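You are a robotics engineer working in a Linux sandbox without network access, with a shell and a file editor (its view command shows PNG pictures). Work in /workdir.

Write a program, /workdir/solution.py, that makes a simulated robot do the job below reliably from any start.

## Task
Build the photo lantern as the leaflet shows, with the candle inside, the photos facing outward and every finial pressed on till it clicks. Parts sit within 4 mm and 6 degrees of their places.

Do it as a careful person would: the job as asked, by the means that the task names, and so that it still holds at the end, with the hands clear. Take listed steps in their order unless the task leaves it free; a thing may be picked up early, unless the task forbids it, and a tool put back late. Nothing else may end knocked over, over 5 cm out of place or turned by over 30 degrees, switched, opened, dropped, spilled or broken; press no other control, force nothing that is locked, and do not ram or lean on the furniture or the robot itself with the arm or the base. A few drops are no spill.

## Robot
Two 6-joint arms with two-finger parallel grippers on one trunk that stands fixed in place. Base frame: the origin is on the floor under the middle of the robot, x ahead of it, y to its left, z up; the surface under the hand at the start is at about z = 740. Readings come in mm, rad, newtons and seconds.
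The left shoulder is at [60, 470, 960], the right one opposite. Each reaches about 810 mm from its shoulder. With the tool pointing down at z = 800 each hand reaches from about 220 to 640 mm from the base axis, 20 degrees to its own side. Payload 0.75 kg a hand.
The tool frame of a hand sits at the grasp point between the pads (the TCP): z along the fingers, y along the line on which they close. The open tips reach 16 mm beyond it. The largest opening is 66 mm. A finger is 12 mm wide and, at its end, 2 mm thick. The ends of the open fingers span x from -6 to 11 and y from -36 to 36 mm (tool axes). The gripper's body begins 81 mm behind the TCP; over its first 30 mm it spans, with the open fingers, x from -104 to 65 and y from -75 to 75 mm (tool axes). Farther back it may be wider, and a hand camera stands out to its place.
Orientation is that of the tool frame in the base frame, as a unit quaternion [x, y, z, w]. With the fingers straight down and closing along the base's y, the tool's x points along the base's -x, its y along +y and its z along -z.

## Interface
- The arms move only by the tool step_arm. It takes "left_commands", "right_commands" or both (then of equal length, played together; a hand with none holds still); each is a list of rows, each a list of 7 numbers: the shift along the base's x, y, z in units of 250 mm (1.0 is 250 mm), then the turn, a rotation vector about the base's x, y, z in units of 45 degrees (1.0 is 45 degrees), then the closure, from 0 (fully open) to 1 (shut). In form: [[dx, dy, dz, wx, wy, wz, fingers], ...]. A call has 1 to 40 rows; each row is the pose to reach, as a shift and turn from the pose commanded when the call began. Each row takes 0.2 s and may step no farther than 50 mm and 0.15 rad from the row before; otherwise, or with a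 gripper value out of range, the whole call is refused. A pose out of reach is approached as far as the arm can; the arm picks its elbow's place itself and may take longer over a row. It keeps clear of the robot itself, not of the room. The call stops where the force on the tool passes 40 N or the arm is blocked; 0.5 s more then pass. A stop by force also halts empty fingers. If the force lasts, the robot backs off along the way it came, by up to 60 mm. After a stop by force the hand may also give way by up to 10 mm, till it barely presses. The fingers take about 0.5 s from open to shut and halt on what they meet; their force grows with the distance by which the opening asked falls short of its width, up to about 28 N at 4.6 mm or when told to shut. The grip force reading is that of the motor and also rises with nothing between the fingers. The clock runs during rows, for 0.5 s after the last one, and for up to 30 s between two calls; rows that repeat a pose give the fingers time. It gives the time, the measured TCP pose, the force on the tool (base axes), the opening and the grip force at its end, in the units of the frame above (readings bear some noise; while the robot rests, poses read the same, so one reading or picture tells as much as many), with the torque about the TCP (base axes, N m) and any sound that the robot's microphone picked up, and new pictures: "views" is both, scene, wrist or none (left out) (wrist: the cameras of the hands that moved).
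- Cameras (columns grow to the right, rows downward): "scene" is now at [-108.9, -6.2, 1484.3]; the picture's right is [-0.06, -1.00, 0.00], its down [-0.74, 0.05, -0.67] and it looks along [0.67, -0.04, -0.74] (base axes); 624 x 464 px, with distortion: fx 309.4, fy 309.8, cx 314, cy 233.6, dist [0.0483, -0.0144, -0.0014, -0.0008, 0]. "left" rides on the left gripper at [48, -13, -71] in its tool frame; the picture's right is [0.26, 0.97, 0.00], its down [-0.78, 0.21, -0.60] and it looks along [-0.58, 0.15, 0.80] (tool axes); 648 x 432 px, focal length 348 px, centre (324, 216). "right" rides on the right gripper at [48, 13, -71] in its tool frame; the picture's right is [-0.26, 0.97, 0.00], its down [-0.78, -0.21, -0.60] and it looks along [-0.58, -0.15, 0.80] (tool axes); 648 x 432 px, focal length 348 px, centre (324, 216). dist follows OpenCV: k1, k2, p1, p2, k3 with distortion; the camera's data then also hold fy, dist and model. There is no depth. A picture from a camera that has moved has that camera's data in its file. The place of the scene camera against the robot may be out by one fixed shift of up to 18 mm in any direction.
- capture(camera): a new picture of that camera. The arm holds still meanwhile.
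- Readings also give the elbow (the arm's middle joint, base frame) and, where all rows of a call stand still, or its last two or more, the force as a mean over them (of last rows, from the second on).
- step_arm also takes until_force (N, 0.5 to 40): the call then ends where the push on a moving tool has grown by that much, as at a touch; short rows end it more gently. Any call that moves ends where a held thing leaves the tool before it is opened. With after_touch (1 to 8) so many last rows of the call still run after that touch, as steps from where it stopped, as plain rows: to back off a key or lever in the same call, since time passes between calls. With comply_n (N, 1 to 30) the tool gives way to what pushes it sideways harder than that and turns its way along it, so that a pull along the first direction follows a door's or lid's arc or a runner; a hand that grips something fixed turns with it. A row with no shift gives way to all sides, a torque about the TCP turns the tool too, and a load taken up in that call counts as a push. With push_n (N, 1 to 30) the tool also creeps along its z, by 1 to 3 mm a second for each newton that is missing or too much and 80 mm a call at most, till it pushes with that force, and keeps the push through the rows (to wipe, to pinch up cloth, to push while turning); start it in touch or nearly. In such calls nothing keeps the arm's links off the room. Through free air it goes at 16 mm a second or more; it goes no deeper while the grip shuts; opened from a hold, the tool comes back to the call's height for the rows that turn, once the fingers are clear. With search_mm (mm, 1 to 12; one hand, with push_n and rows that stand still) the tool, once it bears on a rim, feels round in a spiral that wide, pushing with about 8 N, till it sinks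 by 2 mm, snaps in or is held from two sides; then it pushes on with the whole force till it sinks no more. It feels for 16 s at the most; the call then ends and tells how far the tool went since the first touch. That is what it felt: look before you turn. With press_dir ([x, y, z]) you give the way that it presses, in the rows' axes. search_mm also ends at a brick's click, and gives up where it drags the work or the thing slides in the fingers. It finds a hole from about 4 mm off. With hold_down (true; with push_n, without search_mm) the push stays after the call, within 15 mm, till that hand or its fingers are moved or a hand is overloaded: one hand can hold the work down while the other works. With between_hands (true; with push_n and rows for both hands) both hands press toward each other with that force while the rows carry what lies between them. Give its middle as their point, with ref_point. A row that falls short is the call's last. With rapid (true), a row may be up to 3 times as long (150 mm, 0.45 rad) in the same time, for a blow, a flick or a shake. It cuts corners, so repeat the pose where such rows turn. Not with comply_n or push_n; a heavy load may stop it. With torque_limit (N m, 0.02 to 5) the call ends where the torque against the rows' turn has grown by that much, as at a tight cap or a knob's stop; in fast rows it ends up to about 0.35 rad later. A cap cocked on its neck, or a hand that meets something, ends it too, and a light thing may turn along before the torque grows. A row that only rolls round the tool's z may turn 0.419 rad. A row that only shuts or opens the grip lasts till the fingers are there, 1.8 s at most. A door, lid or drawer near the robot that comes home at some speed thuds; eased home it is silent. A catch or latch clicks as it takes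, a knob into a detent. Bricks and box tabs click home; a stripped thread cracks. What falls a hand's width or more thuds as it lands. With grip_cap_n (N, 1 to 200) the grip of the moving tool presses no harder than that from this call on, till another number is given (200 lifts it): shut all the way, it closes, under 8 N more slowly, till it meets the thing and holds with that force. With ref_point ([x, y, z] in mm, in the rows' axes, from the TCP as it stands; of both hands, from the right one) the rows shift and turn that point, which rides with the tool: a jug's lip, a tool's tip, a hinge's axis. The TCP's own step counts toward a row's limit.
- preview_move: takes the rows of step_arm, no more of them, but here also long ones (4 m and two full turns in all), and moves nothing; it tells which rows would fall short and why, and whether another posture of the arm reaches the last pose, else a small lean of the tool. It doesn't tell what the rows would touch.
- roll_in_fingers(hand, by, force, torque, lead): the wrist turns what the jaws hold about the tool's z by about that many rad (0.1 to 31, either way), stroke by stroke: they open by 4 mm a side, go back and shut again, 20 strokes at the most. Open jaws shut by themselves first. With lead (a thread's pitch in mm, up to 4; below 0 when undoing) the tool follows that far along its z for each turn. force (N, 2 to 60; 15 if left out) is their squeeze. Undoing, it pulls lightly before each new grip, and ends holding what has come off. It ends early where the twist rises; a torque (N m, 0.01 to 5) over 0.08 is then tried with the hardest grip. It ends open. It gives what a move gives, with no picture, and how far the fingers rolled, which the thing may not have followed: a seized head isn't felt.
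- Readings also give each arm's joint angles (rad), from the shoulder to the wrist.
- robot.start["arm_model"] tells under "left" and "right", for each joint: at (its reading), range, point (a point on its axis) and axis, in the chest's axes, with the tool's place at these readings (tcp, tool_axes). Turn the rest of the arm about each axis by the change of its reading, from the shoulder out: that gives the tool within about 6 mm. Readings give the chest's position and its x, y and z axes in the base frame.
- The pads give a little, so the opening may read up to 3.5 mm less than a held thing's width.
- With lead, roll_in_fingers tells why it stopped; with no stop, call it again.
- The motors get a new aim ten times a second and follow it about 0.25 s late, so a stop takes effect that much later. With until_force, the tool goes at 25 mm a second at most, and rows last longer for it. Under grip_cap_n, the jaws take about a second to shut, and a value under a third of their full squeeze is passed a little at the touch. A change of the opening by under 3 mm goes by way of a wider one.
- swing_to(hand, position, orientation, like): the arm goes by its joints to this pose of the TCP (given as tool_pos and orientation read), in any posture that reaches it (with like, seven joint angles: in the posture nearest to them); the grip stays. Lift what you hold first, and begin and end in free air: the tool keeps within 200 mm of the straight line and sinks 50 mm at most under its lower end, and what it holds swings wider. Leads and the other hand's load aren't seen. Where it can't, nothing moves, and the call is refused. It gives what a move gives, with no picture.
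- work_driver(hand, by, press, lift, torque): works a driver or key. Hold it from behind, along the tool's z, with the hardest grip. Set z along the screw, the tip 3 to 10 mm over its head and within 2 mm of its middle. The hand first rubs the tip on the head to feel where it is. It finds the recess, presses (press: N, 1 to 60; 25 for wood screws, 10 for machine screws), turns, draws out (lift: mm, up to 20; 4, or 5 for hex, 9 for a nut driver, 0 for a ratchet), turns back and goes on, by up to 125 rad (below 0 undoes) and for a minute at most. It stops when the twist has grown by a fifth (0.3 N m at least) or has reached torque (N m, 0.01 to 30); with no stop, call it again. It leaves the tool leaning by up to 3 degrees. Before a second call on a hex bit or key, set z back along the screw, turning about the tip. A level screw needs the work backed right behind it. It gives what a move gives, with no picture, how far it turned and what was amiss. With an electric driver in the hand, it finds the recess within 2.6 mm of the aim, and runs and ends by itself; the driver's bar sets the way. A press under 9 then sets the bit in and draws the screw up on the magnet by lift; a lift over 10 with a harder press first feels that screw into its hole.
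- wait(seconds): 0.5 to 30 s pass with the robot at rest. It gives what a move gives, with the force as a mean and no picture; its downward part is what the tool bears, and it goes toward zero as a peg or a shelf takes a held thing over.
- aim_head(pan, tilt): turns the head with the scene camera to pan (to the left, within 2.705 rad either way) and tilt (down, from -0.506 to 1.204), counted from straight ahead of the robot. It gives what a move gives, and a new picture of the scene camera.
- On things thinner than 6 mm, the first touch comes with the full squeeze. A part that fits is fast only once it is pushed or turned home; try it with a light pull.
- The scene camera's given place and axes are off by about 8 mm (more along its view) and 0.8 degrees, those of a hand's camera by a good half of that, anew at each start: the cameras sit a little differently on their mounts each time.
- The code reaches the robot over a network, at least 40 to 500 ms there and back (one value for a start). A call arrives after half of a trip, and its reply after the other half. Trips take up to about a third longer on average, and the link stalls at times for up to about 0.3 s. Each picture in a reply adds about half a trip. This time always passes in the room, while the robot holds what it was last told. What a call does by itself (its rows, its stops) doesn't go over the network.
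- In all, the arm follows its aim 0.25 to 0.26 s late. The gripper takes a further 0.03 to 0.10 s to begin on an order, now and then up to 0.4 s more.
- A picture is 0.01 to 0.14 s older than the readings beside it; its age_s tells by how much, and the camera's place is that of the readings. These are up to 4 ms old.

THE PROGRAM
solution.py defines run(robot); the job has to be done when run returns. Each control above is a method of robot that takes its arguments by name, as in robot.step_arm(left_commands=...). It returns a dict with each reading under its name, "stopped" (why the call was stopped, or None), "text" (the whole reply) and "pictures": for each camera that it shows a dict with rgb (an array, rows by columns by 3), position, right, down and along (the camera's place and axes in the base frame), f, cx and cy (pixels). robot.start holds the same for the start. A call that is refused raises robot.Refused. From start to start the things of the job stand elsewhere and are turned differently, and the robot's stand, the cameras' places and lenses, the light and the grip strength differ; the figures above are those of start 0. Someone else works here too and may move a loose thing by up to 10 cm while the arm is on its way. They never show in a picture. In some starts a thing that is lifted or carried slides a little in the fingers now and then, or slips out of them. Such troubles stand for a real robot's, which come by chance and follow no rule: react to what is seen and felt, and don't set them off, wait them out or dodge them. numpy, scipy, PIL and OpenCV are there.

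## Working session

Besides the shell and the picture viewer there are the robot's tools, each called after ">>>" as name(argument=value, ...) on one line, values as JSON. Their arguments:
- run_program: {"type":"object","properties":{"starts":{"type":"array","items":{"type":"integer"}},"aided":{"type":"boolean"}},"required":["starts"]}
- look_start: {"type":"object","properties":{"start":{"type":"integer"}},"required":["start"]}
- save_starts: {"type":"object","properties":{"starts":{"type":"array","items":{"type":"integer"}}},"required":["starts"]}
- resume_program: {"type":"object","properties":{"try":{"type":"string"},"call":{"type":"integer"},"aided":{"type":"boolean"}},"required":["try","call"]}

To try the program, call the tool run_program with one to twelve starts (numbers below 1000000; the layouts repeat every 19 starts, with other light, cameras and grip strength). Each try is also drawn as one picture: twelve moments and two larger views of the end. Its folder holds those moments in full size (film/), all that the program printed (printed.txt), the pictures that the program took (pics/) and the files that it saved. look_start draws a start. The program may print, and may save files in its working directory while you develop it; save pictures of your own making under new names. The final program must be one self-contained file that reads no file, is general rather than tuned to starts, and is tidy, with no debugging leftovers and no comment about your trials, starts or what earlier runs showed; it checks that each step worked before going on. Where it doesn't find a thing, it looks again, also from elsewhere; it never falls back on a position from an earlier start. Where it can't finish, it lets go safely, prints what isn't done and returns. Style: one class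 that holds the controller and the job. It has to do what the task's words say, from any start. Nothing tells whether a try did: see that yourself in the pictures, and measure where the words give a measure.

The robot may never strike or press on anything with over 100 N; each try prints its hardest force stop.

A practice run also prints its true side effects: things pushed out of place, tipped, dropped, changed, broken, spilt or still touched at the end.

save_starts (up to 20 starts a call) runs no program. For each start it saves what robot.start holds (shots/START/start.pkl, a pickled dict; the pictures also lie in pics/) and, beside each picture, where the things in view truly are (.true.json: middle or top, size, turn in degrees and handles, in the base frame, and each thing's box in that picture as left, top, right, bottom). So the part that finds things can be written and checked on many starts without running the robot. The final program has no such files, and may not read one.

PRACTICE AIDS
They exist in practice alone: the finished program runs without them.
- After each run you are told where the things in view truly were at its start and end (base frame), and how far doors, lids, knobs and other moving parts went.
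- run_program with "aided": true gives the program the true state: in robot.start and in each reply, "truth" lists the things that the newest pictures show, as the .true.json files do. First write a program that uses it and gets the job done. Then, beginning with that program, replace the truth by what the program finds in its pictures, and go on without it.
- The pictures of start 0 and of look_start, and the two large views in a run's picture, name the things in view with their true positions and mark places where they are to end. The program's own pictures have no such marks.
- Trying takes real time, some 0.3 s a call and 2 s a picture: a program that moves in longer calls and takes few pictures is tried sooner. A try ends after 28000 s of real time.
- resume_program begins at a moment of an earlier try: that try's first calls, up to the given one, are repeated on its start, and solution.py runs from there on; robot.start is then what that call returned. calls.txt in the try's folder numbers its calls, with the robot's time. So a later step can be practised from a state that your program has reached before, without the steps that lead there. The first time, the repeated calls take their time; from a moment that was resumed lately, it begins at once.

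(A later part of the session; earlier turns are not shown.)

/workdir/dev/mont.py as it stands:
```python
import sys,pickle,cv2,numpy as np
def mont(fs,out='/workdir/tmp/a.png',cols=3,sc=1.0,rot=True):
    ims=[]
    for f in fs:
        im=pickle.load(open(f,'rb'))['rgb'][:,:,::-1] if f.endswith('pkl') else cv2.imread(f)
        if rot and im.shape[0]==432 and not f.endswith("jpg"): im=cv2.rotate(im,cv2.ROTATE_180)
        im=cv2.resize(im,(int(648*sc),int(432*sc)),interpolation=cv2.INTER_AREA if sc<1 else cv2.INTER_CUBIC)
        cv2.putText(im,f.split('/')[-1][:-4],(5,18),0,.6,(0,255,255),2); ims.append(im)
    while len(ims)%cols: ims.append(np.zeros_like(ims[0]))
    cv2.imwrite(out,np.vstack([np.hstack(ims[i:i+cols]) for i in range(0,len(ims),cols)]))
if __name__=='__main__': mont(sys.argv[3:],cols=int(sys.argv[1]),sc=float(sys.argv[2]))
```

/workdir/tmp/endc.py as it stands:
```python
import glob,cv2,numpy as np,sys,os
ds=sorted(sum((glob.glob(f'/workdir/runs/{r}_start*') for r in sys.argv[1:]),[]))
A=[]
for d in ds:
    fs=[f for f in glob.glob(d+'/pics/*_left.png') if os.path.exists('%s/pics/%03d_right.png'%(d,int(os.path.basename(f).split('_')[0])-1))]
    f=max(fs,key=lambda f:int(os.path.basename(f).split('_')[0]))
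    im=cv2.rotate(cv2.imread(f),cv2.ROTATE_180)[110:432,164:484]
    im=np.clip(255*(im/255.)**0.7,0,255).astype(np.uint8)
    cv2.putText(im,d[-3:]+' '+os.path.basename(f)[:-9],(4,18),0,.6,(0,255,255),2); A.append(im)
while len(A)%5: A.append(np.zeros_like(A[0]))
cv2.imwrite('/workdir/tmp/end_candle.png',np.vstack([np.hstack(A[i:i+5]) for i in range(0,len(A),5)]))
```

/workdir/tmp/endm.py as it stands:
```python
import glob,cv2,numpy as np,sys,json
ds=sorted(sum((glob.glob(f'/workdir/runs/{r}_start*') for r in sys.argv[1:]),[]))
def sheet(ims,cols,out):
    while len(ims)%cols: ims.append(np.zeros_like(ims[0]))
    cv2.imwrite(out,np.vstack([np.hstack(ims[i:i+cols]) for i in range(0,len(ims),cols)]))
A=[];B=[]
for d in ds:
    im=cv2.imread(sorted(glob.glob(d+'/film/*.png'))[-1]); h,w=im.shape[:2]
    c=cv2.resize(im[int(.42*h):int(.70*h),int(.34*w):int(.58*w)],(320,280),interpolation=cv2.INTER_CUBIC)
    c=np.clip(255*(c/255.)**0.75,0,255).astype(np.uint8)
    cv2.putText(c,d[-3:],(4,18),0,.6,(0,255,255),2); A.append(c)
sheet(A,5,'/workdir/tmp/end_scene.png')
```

View /workdir/tmp/a.png

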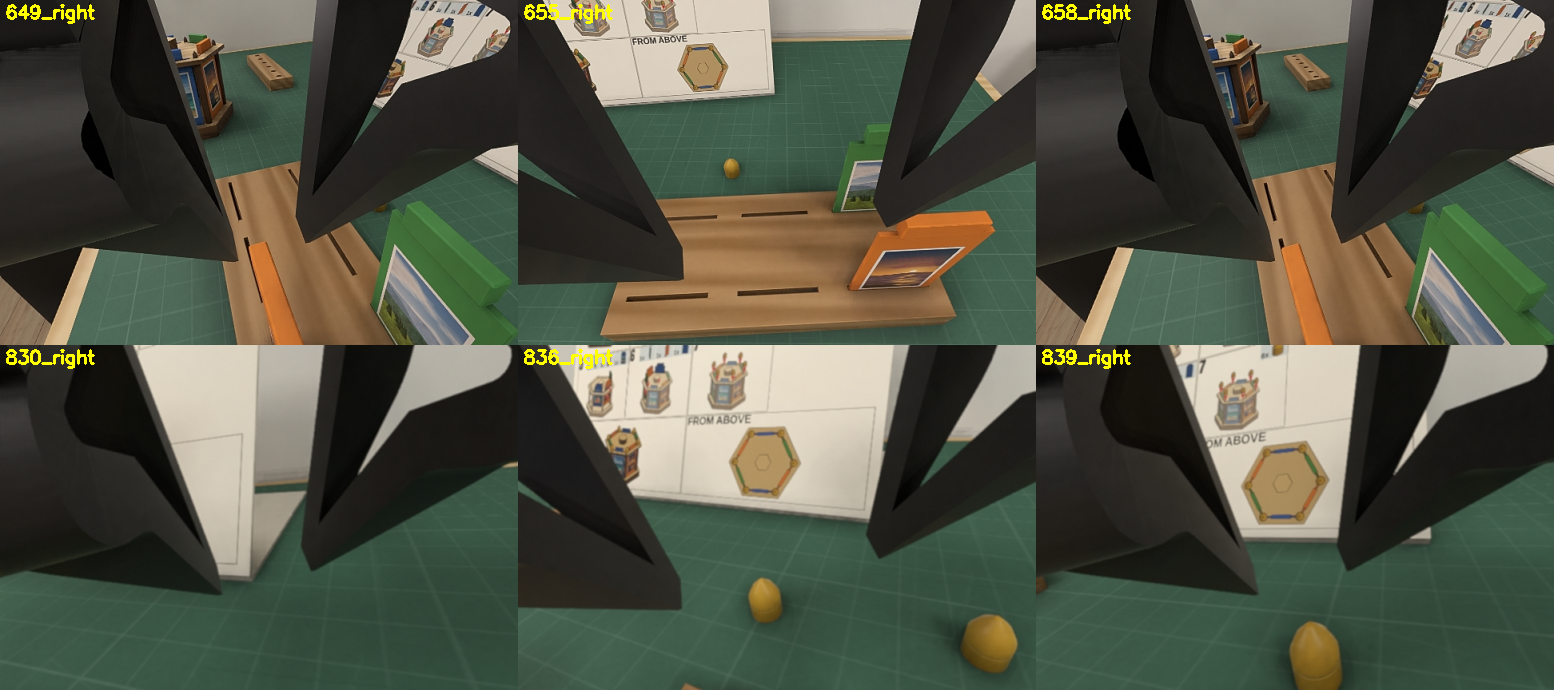

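>>> run_program(starts=[137,138,139,140,141,142], aided=false)

```text
start 137: the program ran to its end; ended at 1848 s after 867 calls; force stops 0; side effects: none; picture: runs/026_start137/film.png
truly, at the start (base frame, mm): lantern base middle [435.0, 55.0, 752.0], turned 12.0 degrees; lantern pillar middle [515.0, 421.0, 813.0], turned -93.0 degrees; lantern pillar middle [513.0, 377.0, 813.0], turned -93.0 degrees; lantern pillar middle [510.0, 334.0, 813.0], turned -93.0 degrees; lantern pillar middle [508.0, 290.0, 813.0], turned -93.0 degrees; lantern pillar middle [505.0, 246.0, 813.0], turned -93.0 degrees; lantern pillar middle [503.0, 202.0, 813.0], turned -93.0 degrees; battery candle middle [592.0, 211.0, 774.0], turned 69.0 degrees; lantern top middle [325.0, 428.0, 753.0], turned -115.0 degrees; blue photo slide middle [384.0, -285.0, 809.0], turned -87.0 degrees; orange photo slide middle [383.0, -195.0, 809.0], turned -87.0 degrees; green photo slide middle [464.0, -371.0, 809.0], turned -87.0 degrees; blue photo slide middle [458.0, -191.0, 809.0], turned -87.0 degrees; orange photo slide middle [389.0, -375.0, 809.0], turned -87.0 degrees; green photo slide middle [463.0, -281.0, 809.0], turned -87.0 degrees; gold finial middle [593.0, -163.0, 752.0], turned 80.0 degrees
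truly, at the end (base frame, mm): lantern base middle [351.0, 27.0, 752.0], turned 17.0 degrees; lantern pillar middle [411.0, -30.0, 812.0], turned -122.0 degrees; lantern pillar middle [332.0, -53.0, 813.0], turned -91.0 degrees; lantern pillar middle [273.0, 3.0, 813.0], turned -85.0 degrees; lantern pillar middle [292.0, 83.0, 813.0], turned -98.0 degrees; lantern top middle [352.0, 27.0, 877.0], turned -163.0 degrees; blue photo slide middle [283.0, 43.0, 821.0], turned -104.0 degrees; orange photo slide middle [303.0, -26.0, 821.0], turned -43.0 degrees; green photo slide middle [331.0, 95.0, 821.0], turned -163.0 degrees; blue photo slide middle [421.0, 10.0, 821.0], turned 77.0 degrees; orange photo slide middle [400.0, 79.0, 821.0], turned 136.0 degrees; green photo slide middle [372.0, -42.0, 821.0], turned 16.0 degrees; gold finial middle [431.0, 51.0, 882.0], turned 141.0 degrees; gold finial middle [371.0, 106.0, 883.0], turned 14.0 degrees; gold finial middle [292.0, 84.0, 883.0], turned 37.0 degrees; gold finial middle [274.0, 3.0, 883.0], turned 70.0 degrees
The lantern is built.

start 138: the program ran to its end; ended at 2061 s after 845 calls; force stops 0; side effects: none; picture: runs/026_start138/film.png
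truly, at the start (base frame, mm): lantern base middle [513.0, 171.0, 752.0], turned 177.0 degrees; lantern pillar middle [590.0, 537.0, 813.0], turned -89.0 degrees; lantern pillar middle [590.0, 493.0, 813.0], turned -89.0 degrees; lantern pillar middle [591.0, 449.0, 813.0], turned -89.0 degrees; lantern pillar middle [592.0, 405.0, 813.0], turned -89.0 degrees; lantern pillar middle [592.0, 361.0, 813.0], turned -89.0 degrees; lantern pillar middle [593.0, 317.0, 813.0], turned -89.0 degrees; battery candle middle [685.0, 292.0, 774.0], turned -97.0 degrees; lantern top middle [442.0, 547.0, 753.0], turned 100.0 degrees; blue photo slide middle [507.0, -137.0, 809.0], turned -97.0 degrees; orange photo slide middle [522.0, -48.0, 809.0], turned -97.0 degrees; green photo slide middle [570.0, -235.0, 809.0], turned -97.0 degrees; blue photo slide middle [596.0, -57.0, 809.0], turned -97.0 degrees; orange photo slide middle [495.0, -226.0, 809.0], turned -97.0 degrees; green photo slide middle [585.0, -147.0, 809.0], turned -97.0 degrees; gold finial middle [654.0, -218.0, 752.0], turned 29.0 degrees
truly, at the end (base frame, mm): lantern base middle [408.0, 89.0, 752.0], turned 177.0 degrees; lantern pillar middle [363.0, 20.0, 812.0], turned -159.0 degrees; lantern pillar middle [445.0, 15.0, 813.0], turned 173.0 degrees; lantern pillar middle [326.0, 94.0, 812.0], turned -77.0 degrees; lantern pillar middle [371.0, 162.0, 812.0], turned -118.0 degrees; lantern top middle [408.0, 89.0, 877.0], turned -3.0 degrees; blue photo slide middle [345.0, 57.0, 821.0], turned -64.0 degrees; orange photo slide middle [404.0, 18.0, 821.0], turned -3.0 degrees; green photo slide middle [348.0, 128.0, 821.0], turned -123.0 degrees; blue photo slide middle [471.0, 121.0, 821.0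], turned 117.0 degrees; orange photo slide middle [412.0, 160.0, 821.0], turned 177.0 degrees; green photo slide middle [467.0, 50.0, 821.0], turned 57.0 degrees; gold finial middle [325.0, 94.0, 882.0], turned 90.0 degrees; gold finial middle [363.0, 20.0, 882.0], turned -72.0 degrees; gold finial middle [445.0, 15.0, 883.0], turned -38.0 degrees; gold finial middle [489.0, 84.0, 883.0], turned -133.0 degrees
Trouble: the candle slipped out of the fingers
The lantern is built.

start 139: the program ran to its end; ended at 1877 s after 882 calls; force stops 0; side effects: none; picture: runs/026_start139/film.png
truly, at the start (base frame, mm): lantern base middle [505.0, 38.0, 752.0], turned -119.0 degrees; lantern pillar middle [558.0, 452.0, 813.0], turned -94.0 degrees; lantern pillar middle [555.0, 408.0, 813.0], turned -94.0 degrees; lantern pillar middle [553.0, 364.0, 813.0], turned -94.0 degrees; lantern pillar middle [550.0, 320.0, 813.0], turned -94.0 degrees; lantern pillar middle [547.0, 276.0, 813.0], turned -94.0 degrees; lantern pillar middle [544.0, 232.0, 813.0], turned -94.0 degrees; battery candle middle [315.0, 216.0, 774.0], turned 97.0 degrees; lantern top middle [408.0, 422.0, 753.0], turned 89.0 degrees; blue photo slide middle [418.0, -257.0, 809.0], turned -89.0 degrees; orange photo slide middle [420.0, -167.0, 809.0], turned -89.0 degrees; green photo slide middle [495.0, -345.0, 809.0], turned -89.0 degrees; blue photo slide middle [495.0, -165.0, 809.0], turned -89.0 degrees; orange photo slide middle [420.0, -347.0, 809.0], turned -89.0 degrees; green photo slide middle [497.0, -255.0, 809.0], turned -89.0 degrees; gold finial middle [319.0, 68.0, 752.0], turned 167.0 degrees
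truly, at the end (base frame, mm): lantern base middle [358.0, 20.0, 752.0], turned -114.0 degrees; lantern pillar middle [324.0, -55.0, 813.0], turned -128.0 degrees; lantern pillar middle [439.0, 29.0, 813.0], turned -94.0 degrees; lantern pillar middle [276.0, 11.0, 812.0], turned -96.0 degrees; lantern pillar middle [310.0, 86.0, 812.0], turned -110.0 degrees; lantern top middle [358.0, 20.0, 877.0], turned 66.0 degrees; blue photo slide middle [293.0, 49.0, 821.0], turned -114.0 degrees; orange photo slide middle [301.0, -23.0, 821.0], turned -55.0 degrees; green photo slide middle [350.0, 90.0, 821.0], turned -174.0 degrees; blue photo slide middle [423.0, -9.0, 821.0], turned 66.0 degrees; orange photo slide middle [415.0, 62.0, 821.0], turned 127.0 degrees; green photo slide middle [366.0, -51.0, 821.0], turned 6.0 degrees; gold finial middle [391.0, 95.0, 883.0], turned 115.0 degrees; gold finial middle [324.0, -55.0, 883.0], turned -64.0 degrees; gold finial middle [310.0, 86.0, 882.0], turned 122.0 degrees; gold finial middle [276.0, 10.0, 882.0], turned 24.0 degrees
The lantern is built.

start 140: the program ran to its end; ended at 2120 s after 917 calls; force stops 0; side effects: none; picture: runs/026_start140/film.png
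truly, at the start (base frame, mm): lantern base middle [522.0, -64.0, 752.0], turned 176.0 degrees; lantern pillar middle [546.0, 343.0, 813.0], turned -88.0 degrees; lantern pillar middle [547.0, 299.0, 813.0], turned -88.0 degrees; lantern pillar middle [548.0, 255.0, 813.0], turned -88.0 degrees; lantern pillar middle [549.0, 211.0, 813.0], turned -88.0 degrees; lantern pillar middle [551.0, 167.0, 813.0], turned -88.0 degrees; lantern pillar middle [552.0, 123.0, 813.0], turned -88.0 degrees; battery candle middle [302.0, -115.0, 774.0], turned 160.0 degrees; lantern top middle [365.0, 277.0, 753.0], turned 166.0 degrees; blue photo slide middle [437.0, -345.0, 809.0], turned -90.0 degrees; orange photo slide middle [442.0, -255.0, 809.0], turned -90.0 degrees; green photo slide middle [512.0, -435.0, 809.0], turned -90.0 degrees; blue photo slide middle [517.0, -255.0, 809.0], turned -90.0 degrees; orange photo slide middle [437.0, -435.0, 809.0], turned -90.0 degrees; green photo slide middle [517.0, -345.0, 809.0], turned -90.0 degrees; gold finial middle [380.0, -552.0, 752.0], turned 133.0 degrees
truly, at the end (base frame, mm): lantern base middle [367.0, 13.0, 752.0], turned 176.0 degrees; lantern pillar middle [321.0, -55.0, 812.0], turned -113.0 degrees; lantern pillar middle [286.0, 19.0, 812.0], turned -103.0 degrees; lantern pillar middle [332.0, 87.0, 812.0], turned -97.0 degrees; lantern top middle [368.0, 13.0, 877.0], turned 116.0 degrees; blue photo slide middle [303.0, -19.0, 821.0], turned -64.0 degrees; orange photo slide middle [363.0, -57.0, 821.0], turned -4.0 degrees; green photo slide middle [308.0, 53.0, 821.0], turned -123.0 degrees; blue photo slide middle [432.0, 44.0, 821.0], turned 116.0 degrees; orange photo slide middle [373.0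, 85.0, 821.0], turned 176.0 degrees; green photo slide middle [427.0, -27.0, 821.0], turned 56.0 degrees; gold finial middle [321.0, -56.0, 883.0], turned -78.0 degrees; gold finial middle [414.0, 81.0, 882.0], turned 36.0 degrees; gold finial middle [450.0, 8.0, 882.0], turned 168.0 degrees; gold finial middle [403.0, -61.0, 883.0], turned -17.0 degrees; gold finial middle [286.0, 19.0, 882.0], turned 98.0 degrees
The lantern is built.

start 141: the program ran to its end; ended at 1963 s after 820 calls; force stops 0; side effects: none; picture: runs/026_start141/film.png
truly, at the start (base frame, mm): lantern base middle [375.0, 106.0, 752.0], turned 180.0 degrees; lantern pillar middle [586.0, 490.0, 813.0], turned -84.0 degrees; lantern pillar middle [591.0, 446.0, 813.0], turned -84.0 degrees; lantern pillar middle [595.0, 403.0, 813.0], turned -84.0 degrees; lantern pillar middle [599.0, 359.0, 813.0], turned -84.0 degrees; lantern pillar middle [603.0, 315.0, 813.0], turned -84.0 degrees; lantern pillar middle [608.0, 271.0, 813.0], turned -84.0 degrees; battery candle middle [542.0, 113.0, 774.0], turned 119.0 degrees; lantern top middle [392.0, 335.0, 753.0], turned -90.0 degrees; blue photo slide middle [510.0, -207.0, 809.0], turned -91.0 degrees; orange photo slide middle [516.0, -117.0, 809.0], turned -91.0 degrees; green photo slide middle [583.0, -298.0, 809.0], turned -91.0 degrees; blue photo slide middle [591.0, -118.0, 809.0], turned -91.0 degrees; orange photo slide middle [508.0, -296.0, 809.0], turned -91.0 degrees; green photo slide middle [589.0, -208.0, 809.0], turned -91.0 degrees; gold finial middle [338.0, -154.0, 752.0], turned 5.0 degrees
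truly, at the end (base frame, mm): lantern base middle [362.0, 17.0, 752.0], turned -173.0 degrees; lantern pillar middle [444.0, 27.0, 812.0], turned -69.0 degrees; lantern pillar middle [330.0, -58.0, 812.0], turned -101.0 degrees; lantern pillar middle [281.0, 7.0, 812.0], turned -116.0 degrees; lantern pillar middle [313.0, 83.0, 813.0], turned -108.0 degrees; lantern top middle [363.0, 17.0, 877.0], turned -113.0 degrees; blue photo slide middle [297.0, 45.0, 821.0], turned -113.0 degrees; orange photo slide middle [306.0, -26.0, 821.0], turned -53.0 degrees; green photo slide middle [354.0, 87.0, 821.0], turned -172.0 degrees; blue photo slide middle [428.0, -10.0, 821.0], turned 67.0 degrees; orange photo slide middle [419.0, 60.0, 821.0], turned 128.0 degrees; green photo slide middle [371.0, -54.0, 821.0], turned 7.0 degrees; gold finial middle [444.0, 28.0, 883.0], turned -77.0 degrees; gold finial middle [281.0, 7.0, 883.0], turned 159.0 degrees; gold finial middle [395.0, 92.0, 883.0], turned 15.0 degrees; gold finial middle [312.0, 83.0, 883.0], turned 89.0 degrees
Trouble: the finial 2 is not where it was
The lantern is built.

start 142: the program ran to its end; ended at 2104 s after 950 calls; force stops 0; side effects: none; picture: runs/026_start142/film.png
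truly, at the start (base frame, mm): lantern base middle [548.0, -6.0, 752.0], turned -28.0 degrees; lantern pillar middle [590.0, 378.0, 813.0], turned -83.0 degrees; lantern pillar middle [595.0, 335.0, 813.0], turned -83.0 degrees; lantern pillar middle [601.0, 291.0, 813.0], turned -83.0 degrees; lantern pillar middle [606.0, 247.0, 813.0], turned -83.0 degrees; lantern pillar middle [612.0, 204.0, 813.0], turned -83.0 degrees; lantern pillar middle [618.0, 160.0, 813.0], turned -83.0 degrees; battery candle middle [331.0, -42.0, 774.0], turned -155.0 degrees; lantern top middle [400.0, 401.0, 753.0], turned -170.0 degrees; blue photo slide middle [437.0, -295.0, 809.0], turned -90.0 degrees; orange photo slide middle [442.0, -205.0, 809.0], turned -90.0 degrees; green photo slide middle [512.0, -385.0, 809.0], turned -90.0 degrees; blue photo slide middle [517.0, -205.0, 809.0], turned -90.0 degrees; orange photo slide middle [437.0, -385.0, 809.0], turned -90.0 degrees; green photo slide middle [517.0, -295.0, 809.0], turned -90.0 degrees; gold finial middle [373.0, 88.0, 752.0], turned 145.0 degrees
truly, at the end (base frame, mm): lantern base middle [371.0, 28.0, 752.0], turned -23.0 degrees; lantern pillar middle [382.0, -54.0, 812.0], turned -117.0 degrees; lantern pillar middle [305.0, -22.0, 813.0], turned -86.0 degrees; lantern pillar middle [437.0, 77.0, 812.0], turned -62.0 degrees; lantern pillar middle [296.0, 60.0, 812.0], turned -101.0 degrees; lantern pillar middle [361.0, 109.0, 812.0], turned -92.0 degrees; lantern top middle [372.0, 28.0, 877.0], turned 157.0 degrees; blue photo slide middle [301.0, 19.0, 821.0], turned -82.0 degrees; orange photo slide middle [344.0, -38.0, 821.0], turned -23.0 degrees; green photo slide middle [329.0, 85.0,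 821.0], turned -143.0 degrees; blue photo slide middle [442.0, 37.0, 821.0], turned 97.0 degrees; orange photo slide middle [400.0, 94.0, 821.0], turned 157.0 degrees; green photo slide middle [414.0, -29.0, 821.0], turned 37.0 degrees; gold finial middle [437.0, 77.0, 882.0], turned -146.0 degrees; gold finial middle [382.0, -54.0, 882.0], turned 155.0 degrees; gold finial middle [306.0, -22.0, 883.0], turned 7.0 degrees
Trouble: the finial 5 is not where it was
The lantern is built.
```

```bash
cd /workdir && python3 tmp/endm.py 026 && python3 tmp/endc.py 026 && python3 - <<'EOF'
import glob,os,sys,cv2,numpy as np
sys.path.insert(0,'/workdir/dev')
from mont import mont
a=cv2.imread('tmp/end_scene.png'); b=cv2.imread('tmp/end_candle.png')
def row(im,h): return np.hstack([im[:h],im[h:2*h,:320]])
cv2.imwrite('tmp/end6.png',np.vstack([row(a,280),row(b,322)]))
def pics(d): return sorted(glob.glob(d+'/pics/*.png'),key=lambda f:int(os.path.basename(f).split('_')[0]))
out=[]
for s,k in ((138,3),(141,-1),(142,-1)):
    fs=pics(f'runs/026_start{s}'); sc=[i for i,f in enumerate(fs) if 'scene' in f]
    print(s,[os.path.basename(fs[i]) for i in sc]); i=sc[k]; out+=[fs[i-1],fs[i],fs[i+1],fs[i+2]]
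mont(out,cols=4,sc=0.66)
EOF
```

```text
138 ['000_scene.png', '004_scene.png', '005_scene.png', '310_scene.png']
141 ['000_scene.png', '004_scene.png', '005_scene.png', '086_scene.png']
142 ['000_scene.png', '004_scene.png', '005_scene.png', '985_scene.png']
```

View /workdir/tmp/end6.png

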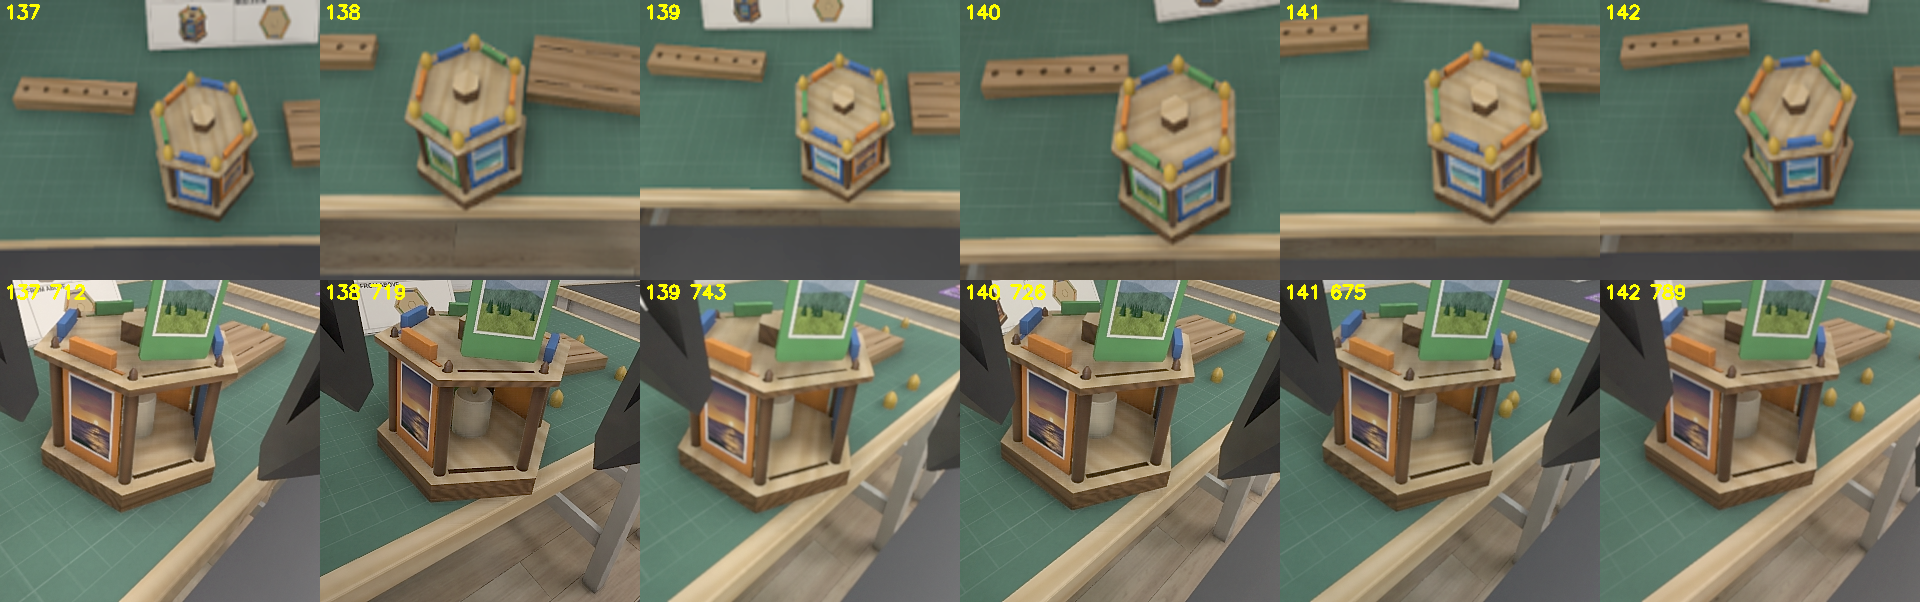

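View /workdir/tmp/a.png

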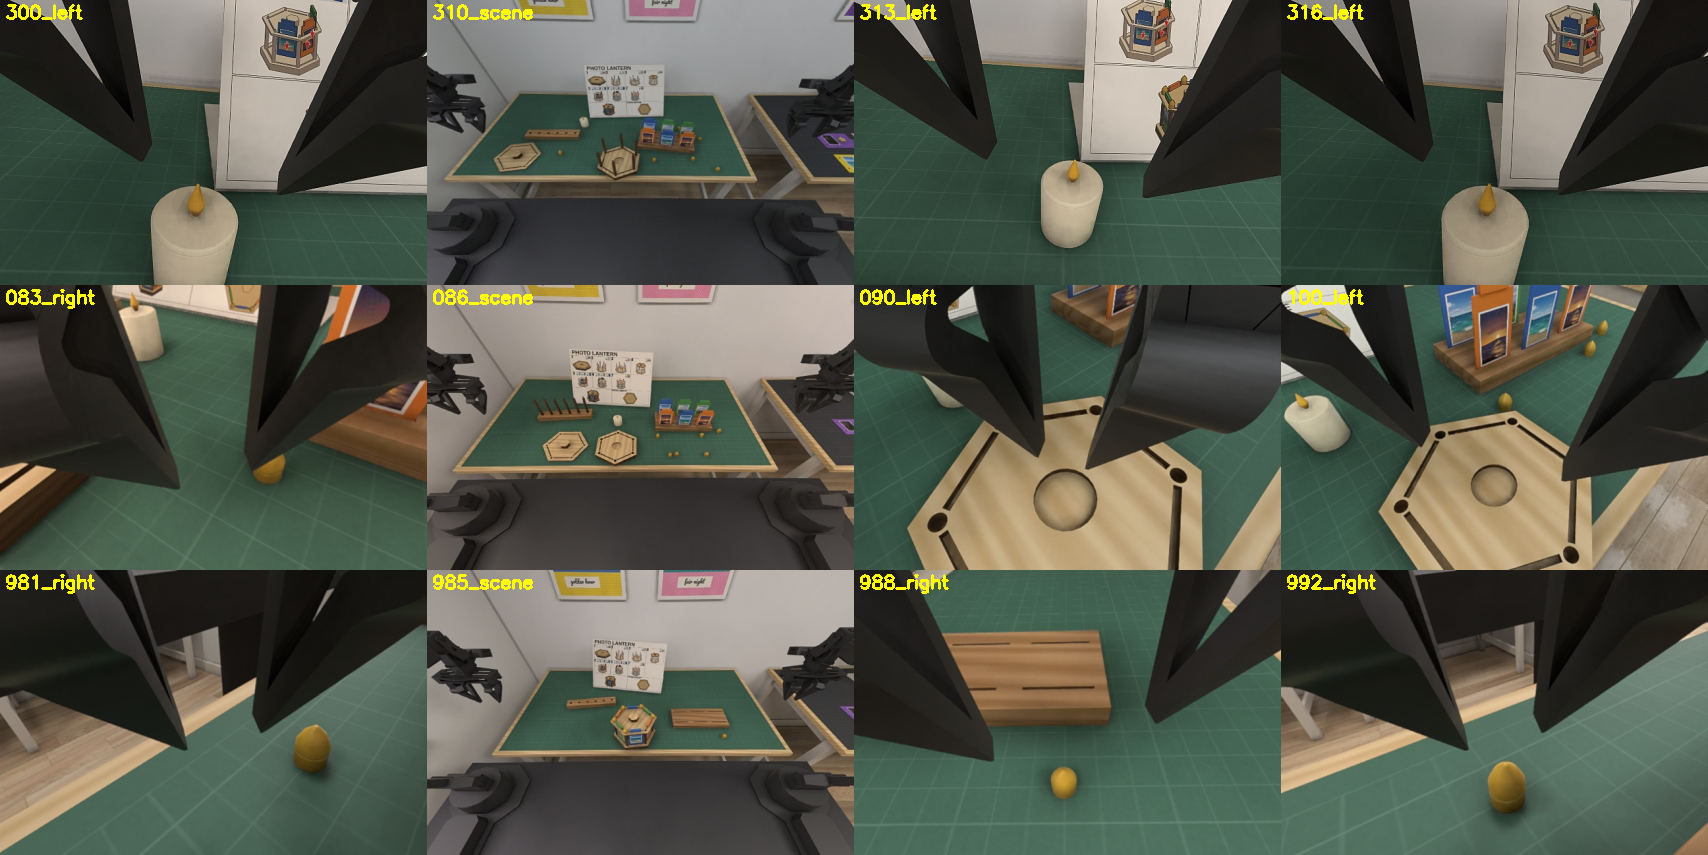

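```bash
cd /workdir && cmp solution.py runs/026_start142/solution.py && cmp solution.py runs/024_start124/solution.py && echo "solution.py is the file that was tried"; grep -c "^class " solution.py; grep -n "open(\|truth\|pickle\|imwrite\|imread" solution.py; grep -n "print(" solution.py; grep -n "#" solution.py | grep -v "# -----"; cat runs/02[456]_*/printed.txt | sort | uniq -c
```

```text
solution.py is the file that was tried
1
548:def footprint(points):
1587:        solids = [footprint(corners) for corners in self.solids([part]) + keep_out]
1637:        large = [footprint(corners) for corners in self.solids([self.base, *small, *self.pillars, *self.slides])]
1668:            if part.pose is not None and (inside(footprint(swept), place(part.pose)) > -grip.width / 2 - 8 or (
2026:            print(f"Trouble: {trouble}")
2041:        print("Not done: " + ", ".join(left) if left else "The lantern is built.")
111:JOINT_STIFFNESS = np.array([75e3, 265e3, 227e3, 78e3, 37e3, 10.4e3])  # N mm / rad
302:COLOURS = {  # ramps (measure, its value for "not at all", its value for "fully"), all of which must hold
623:# An arm's errors: six joint offsets, a shift of its foot, and a shift and a turn of its camera.
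     19 The lantern is built.
      1 Trouble: the candle slipped out of the fingers
      1 Trouble: the finial 2 is not where it was
      1 Trouble: the finial 5 is not where it was
      1 Trouble: the finial 6 is not where it was
      1 Trouble: the slide 3 is not where it was
```

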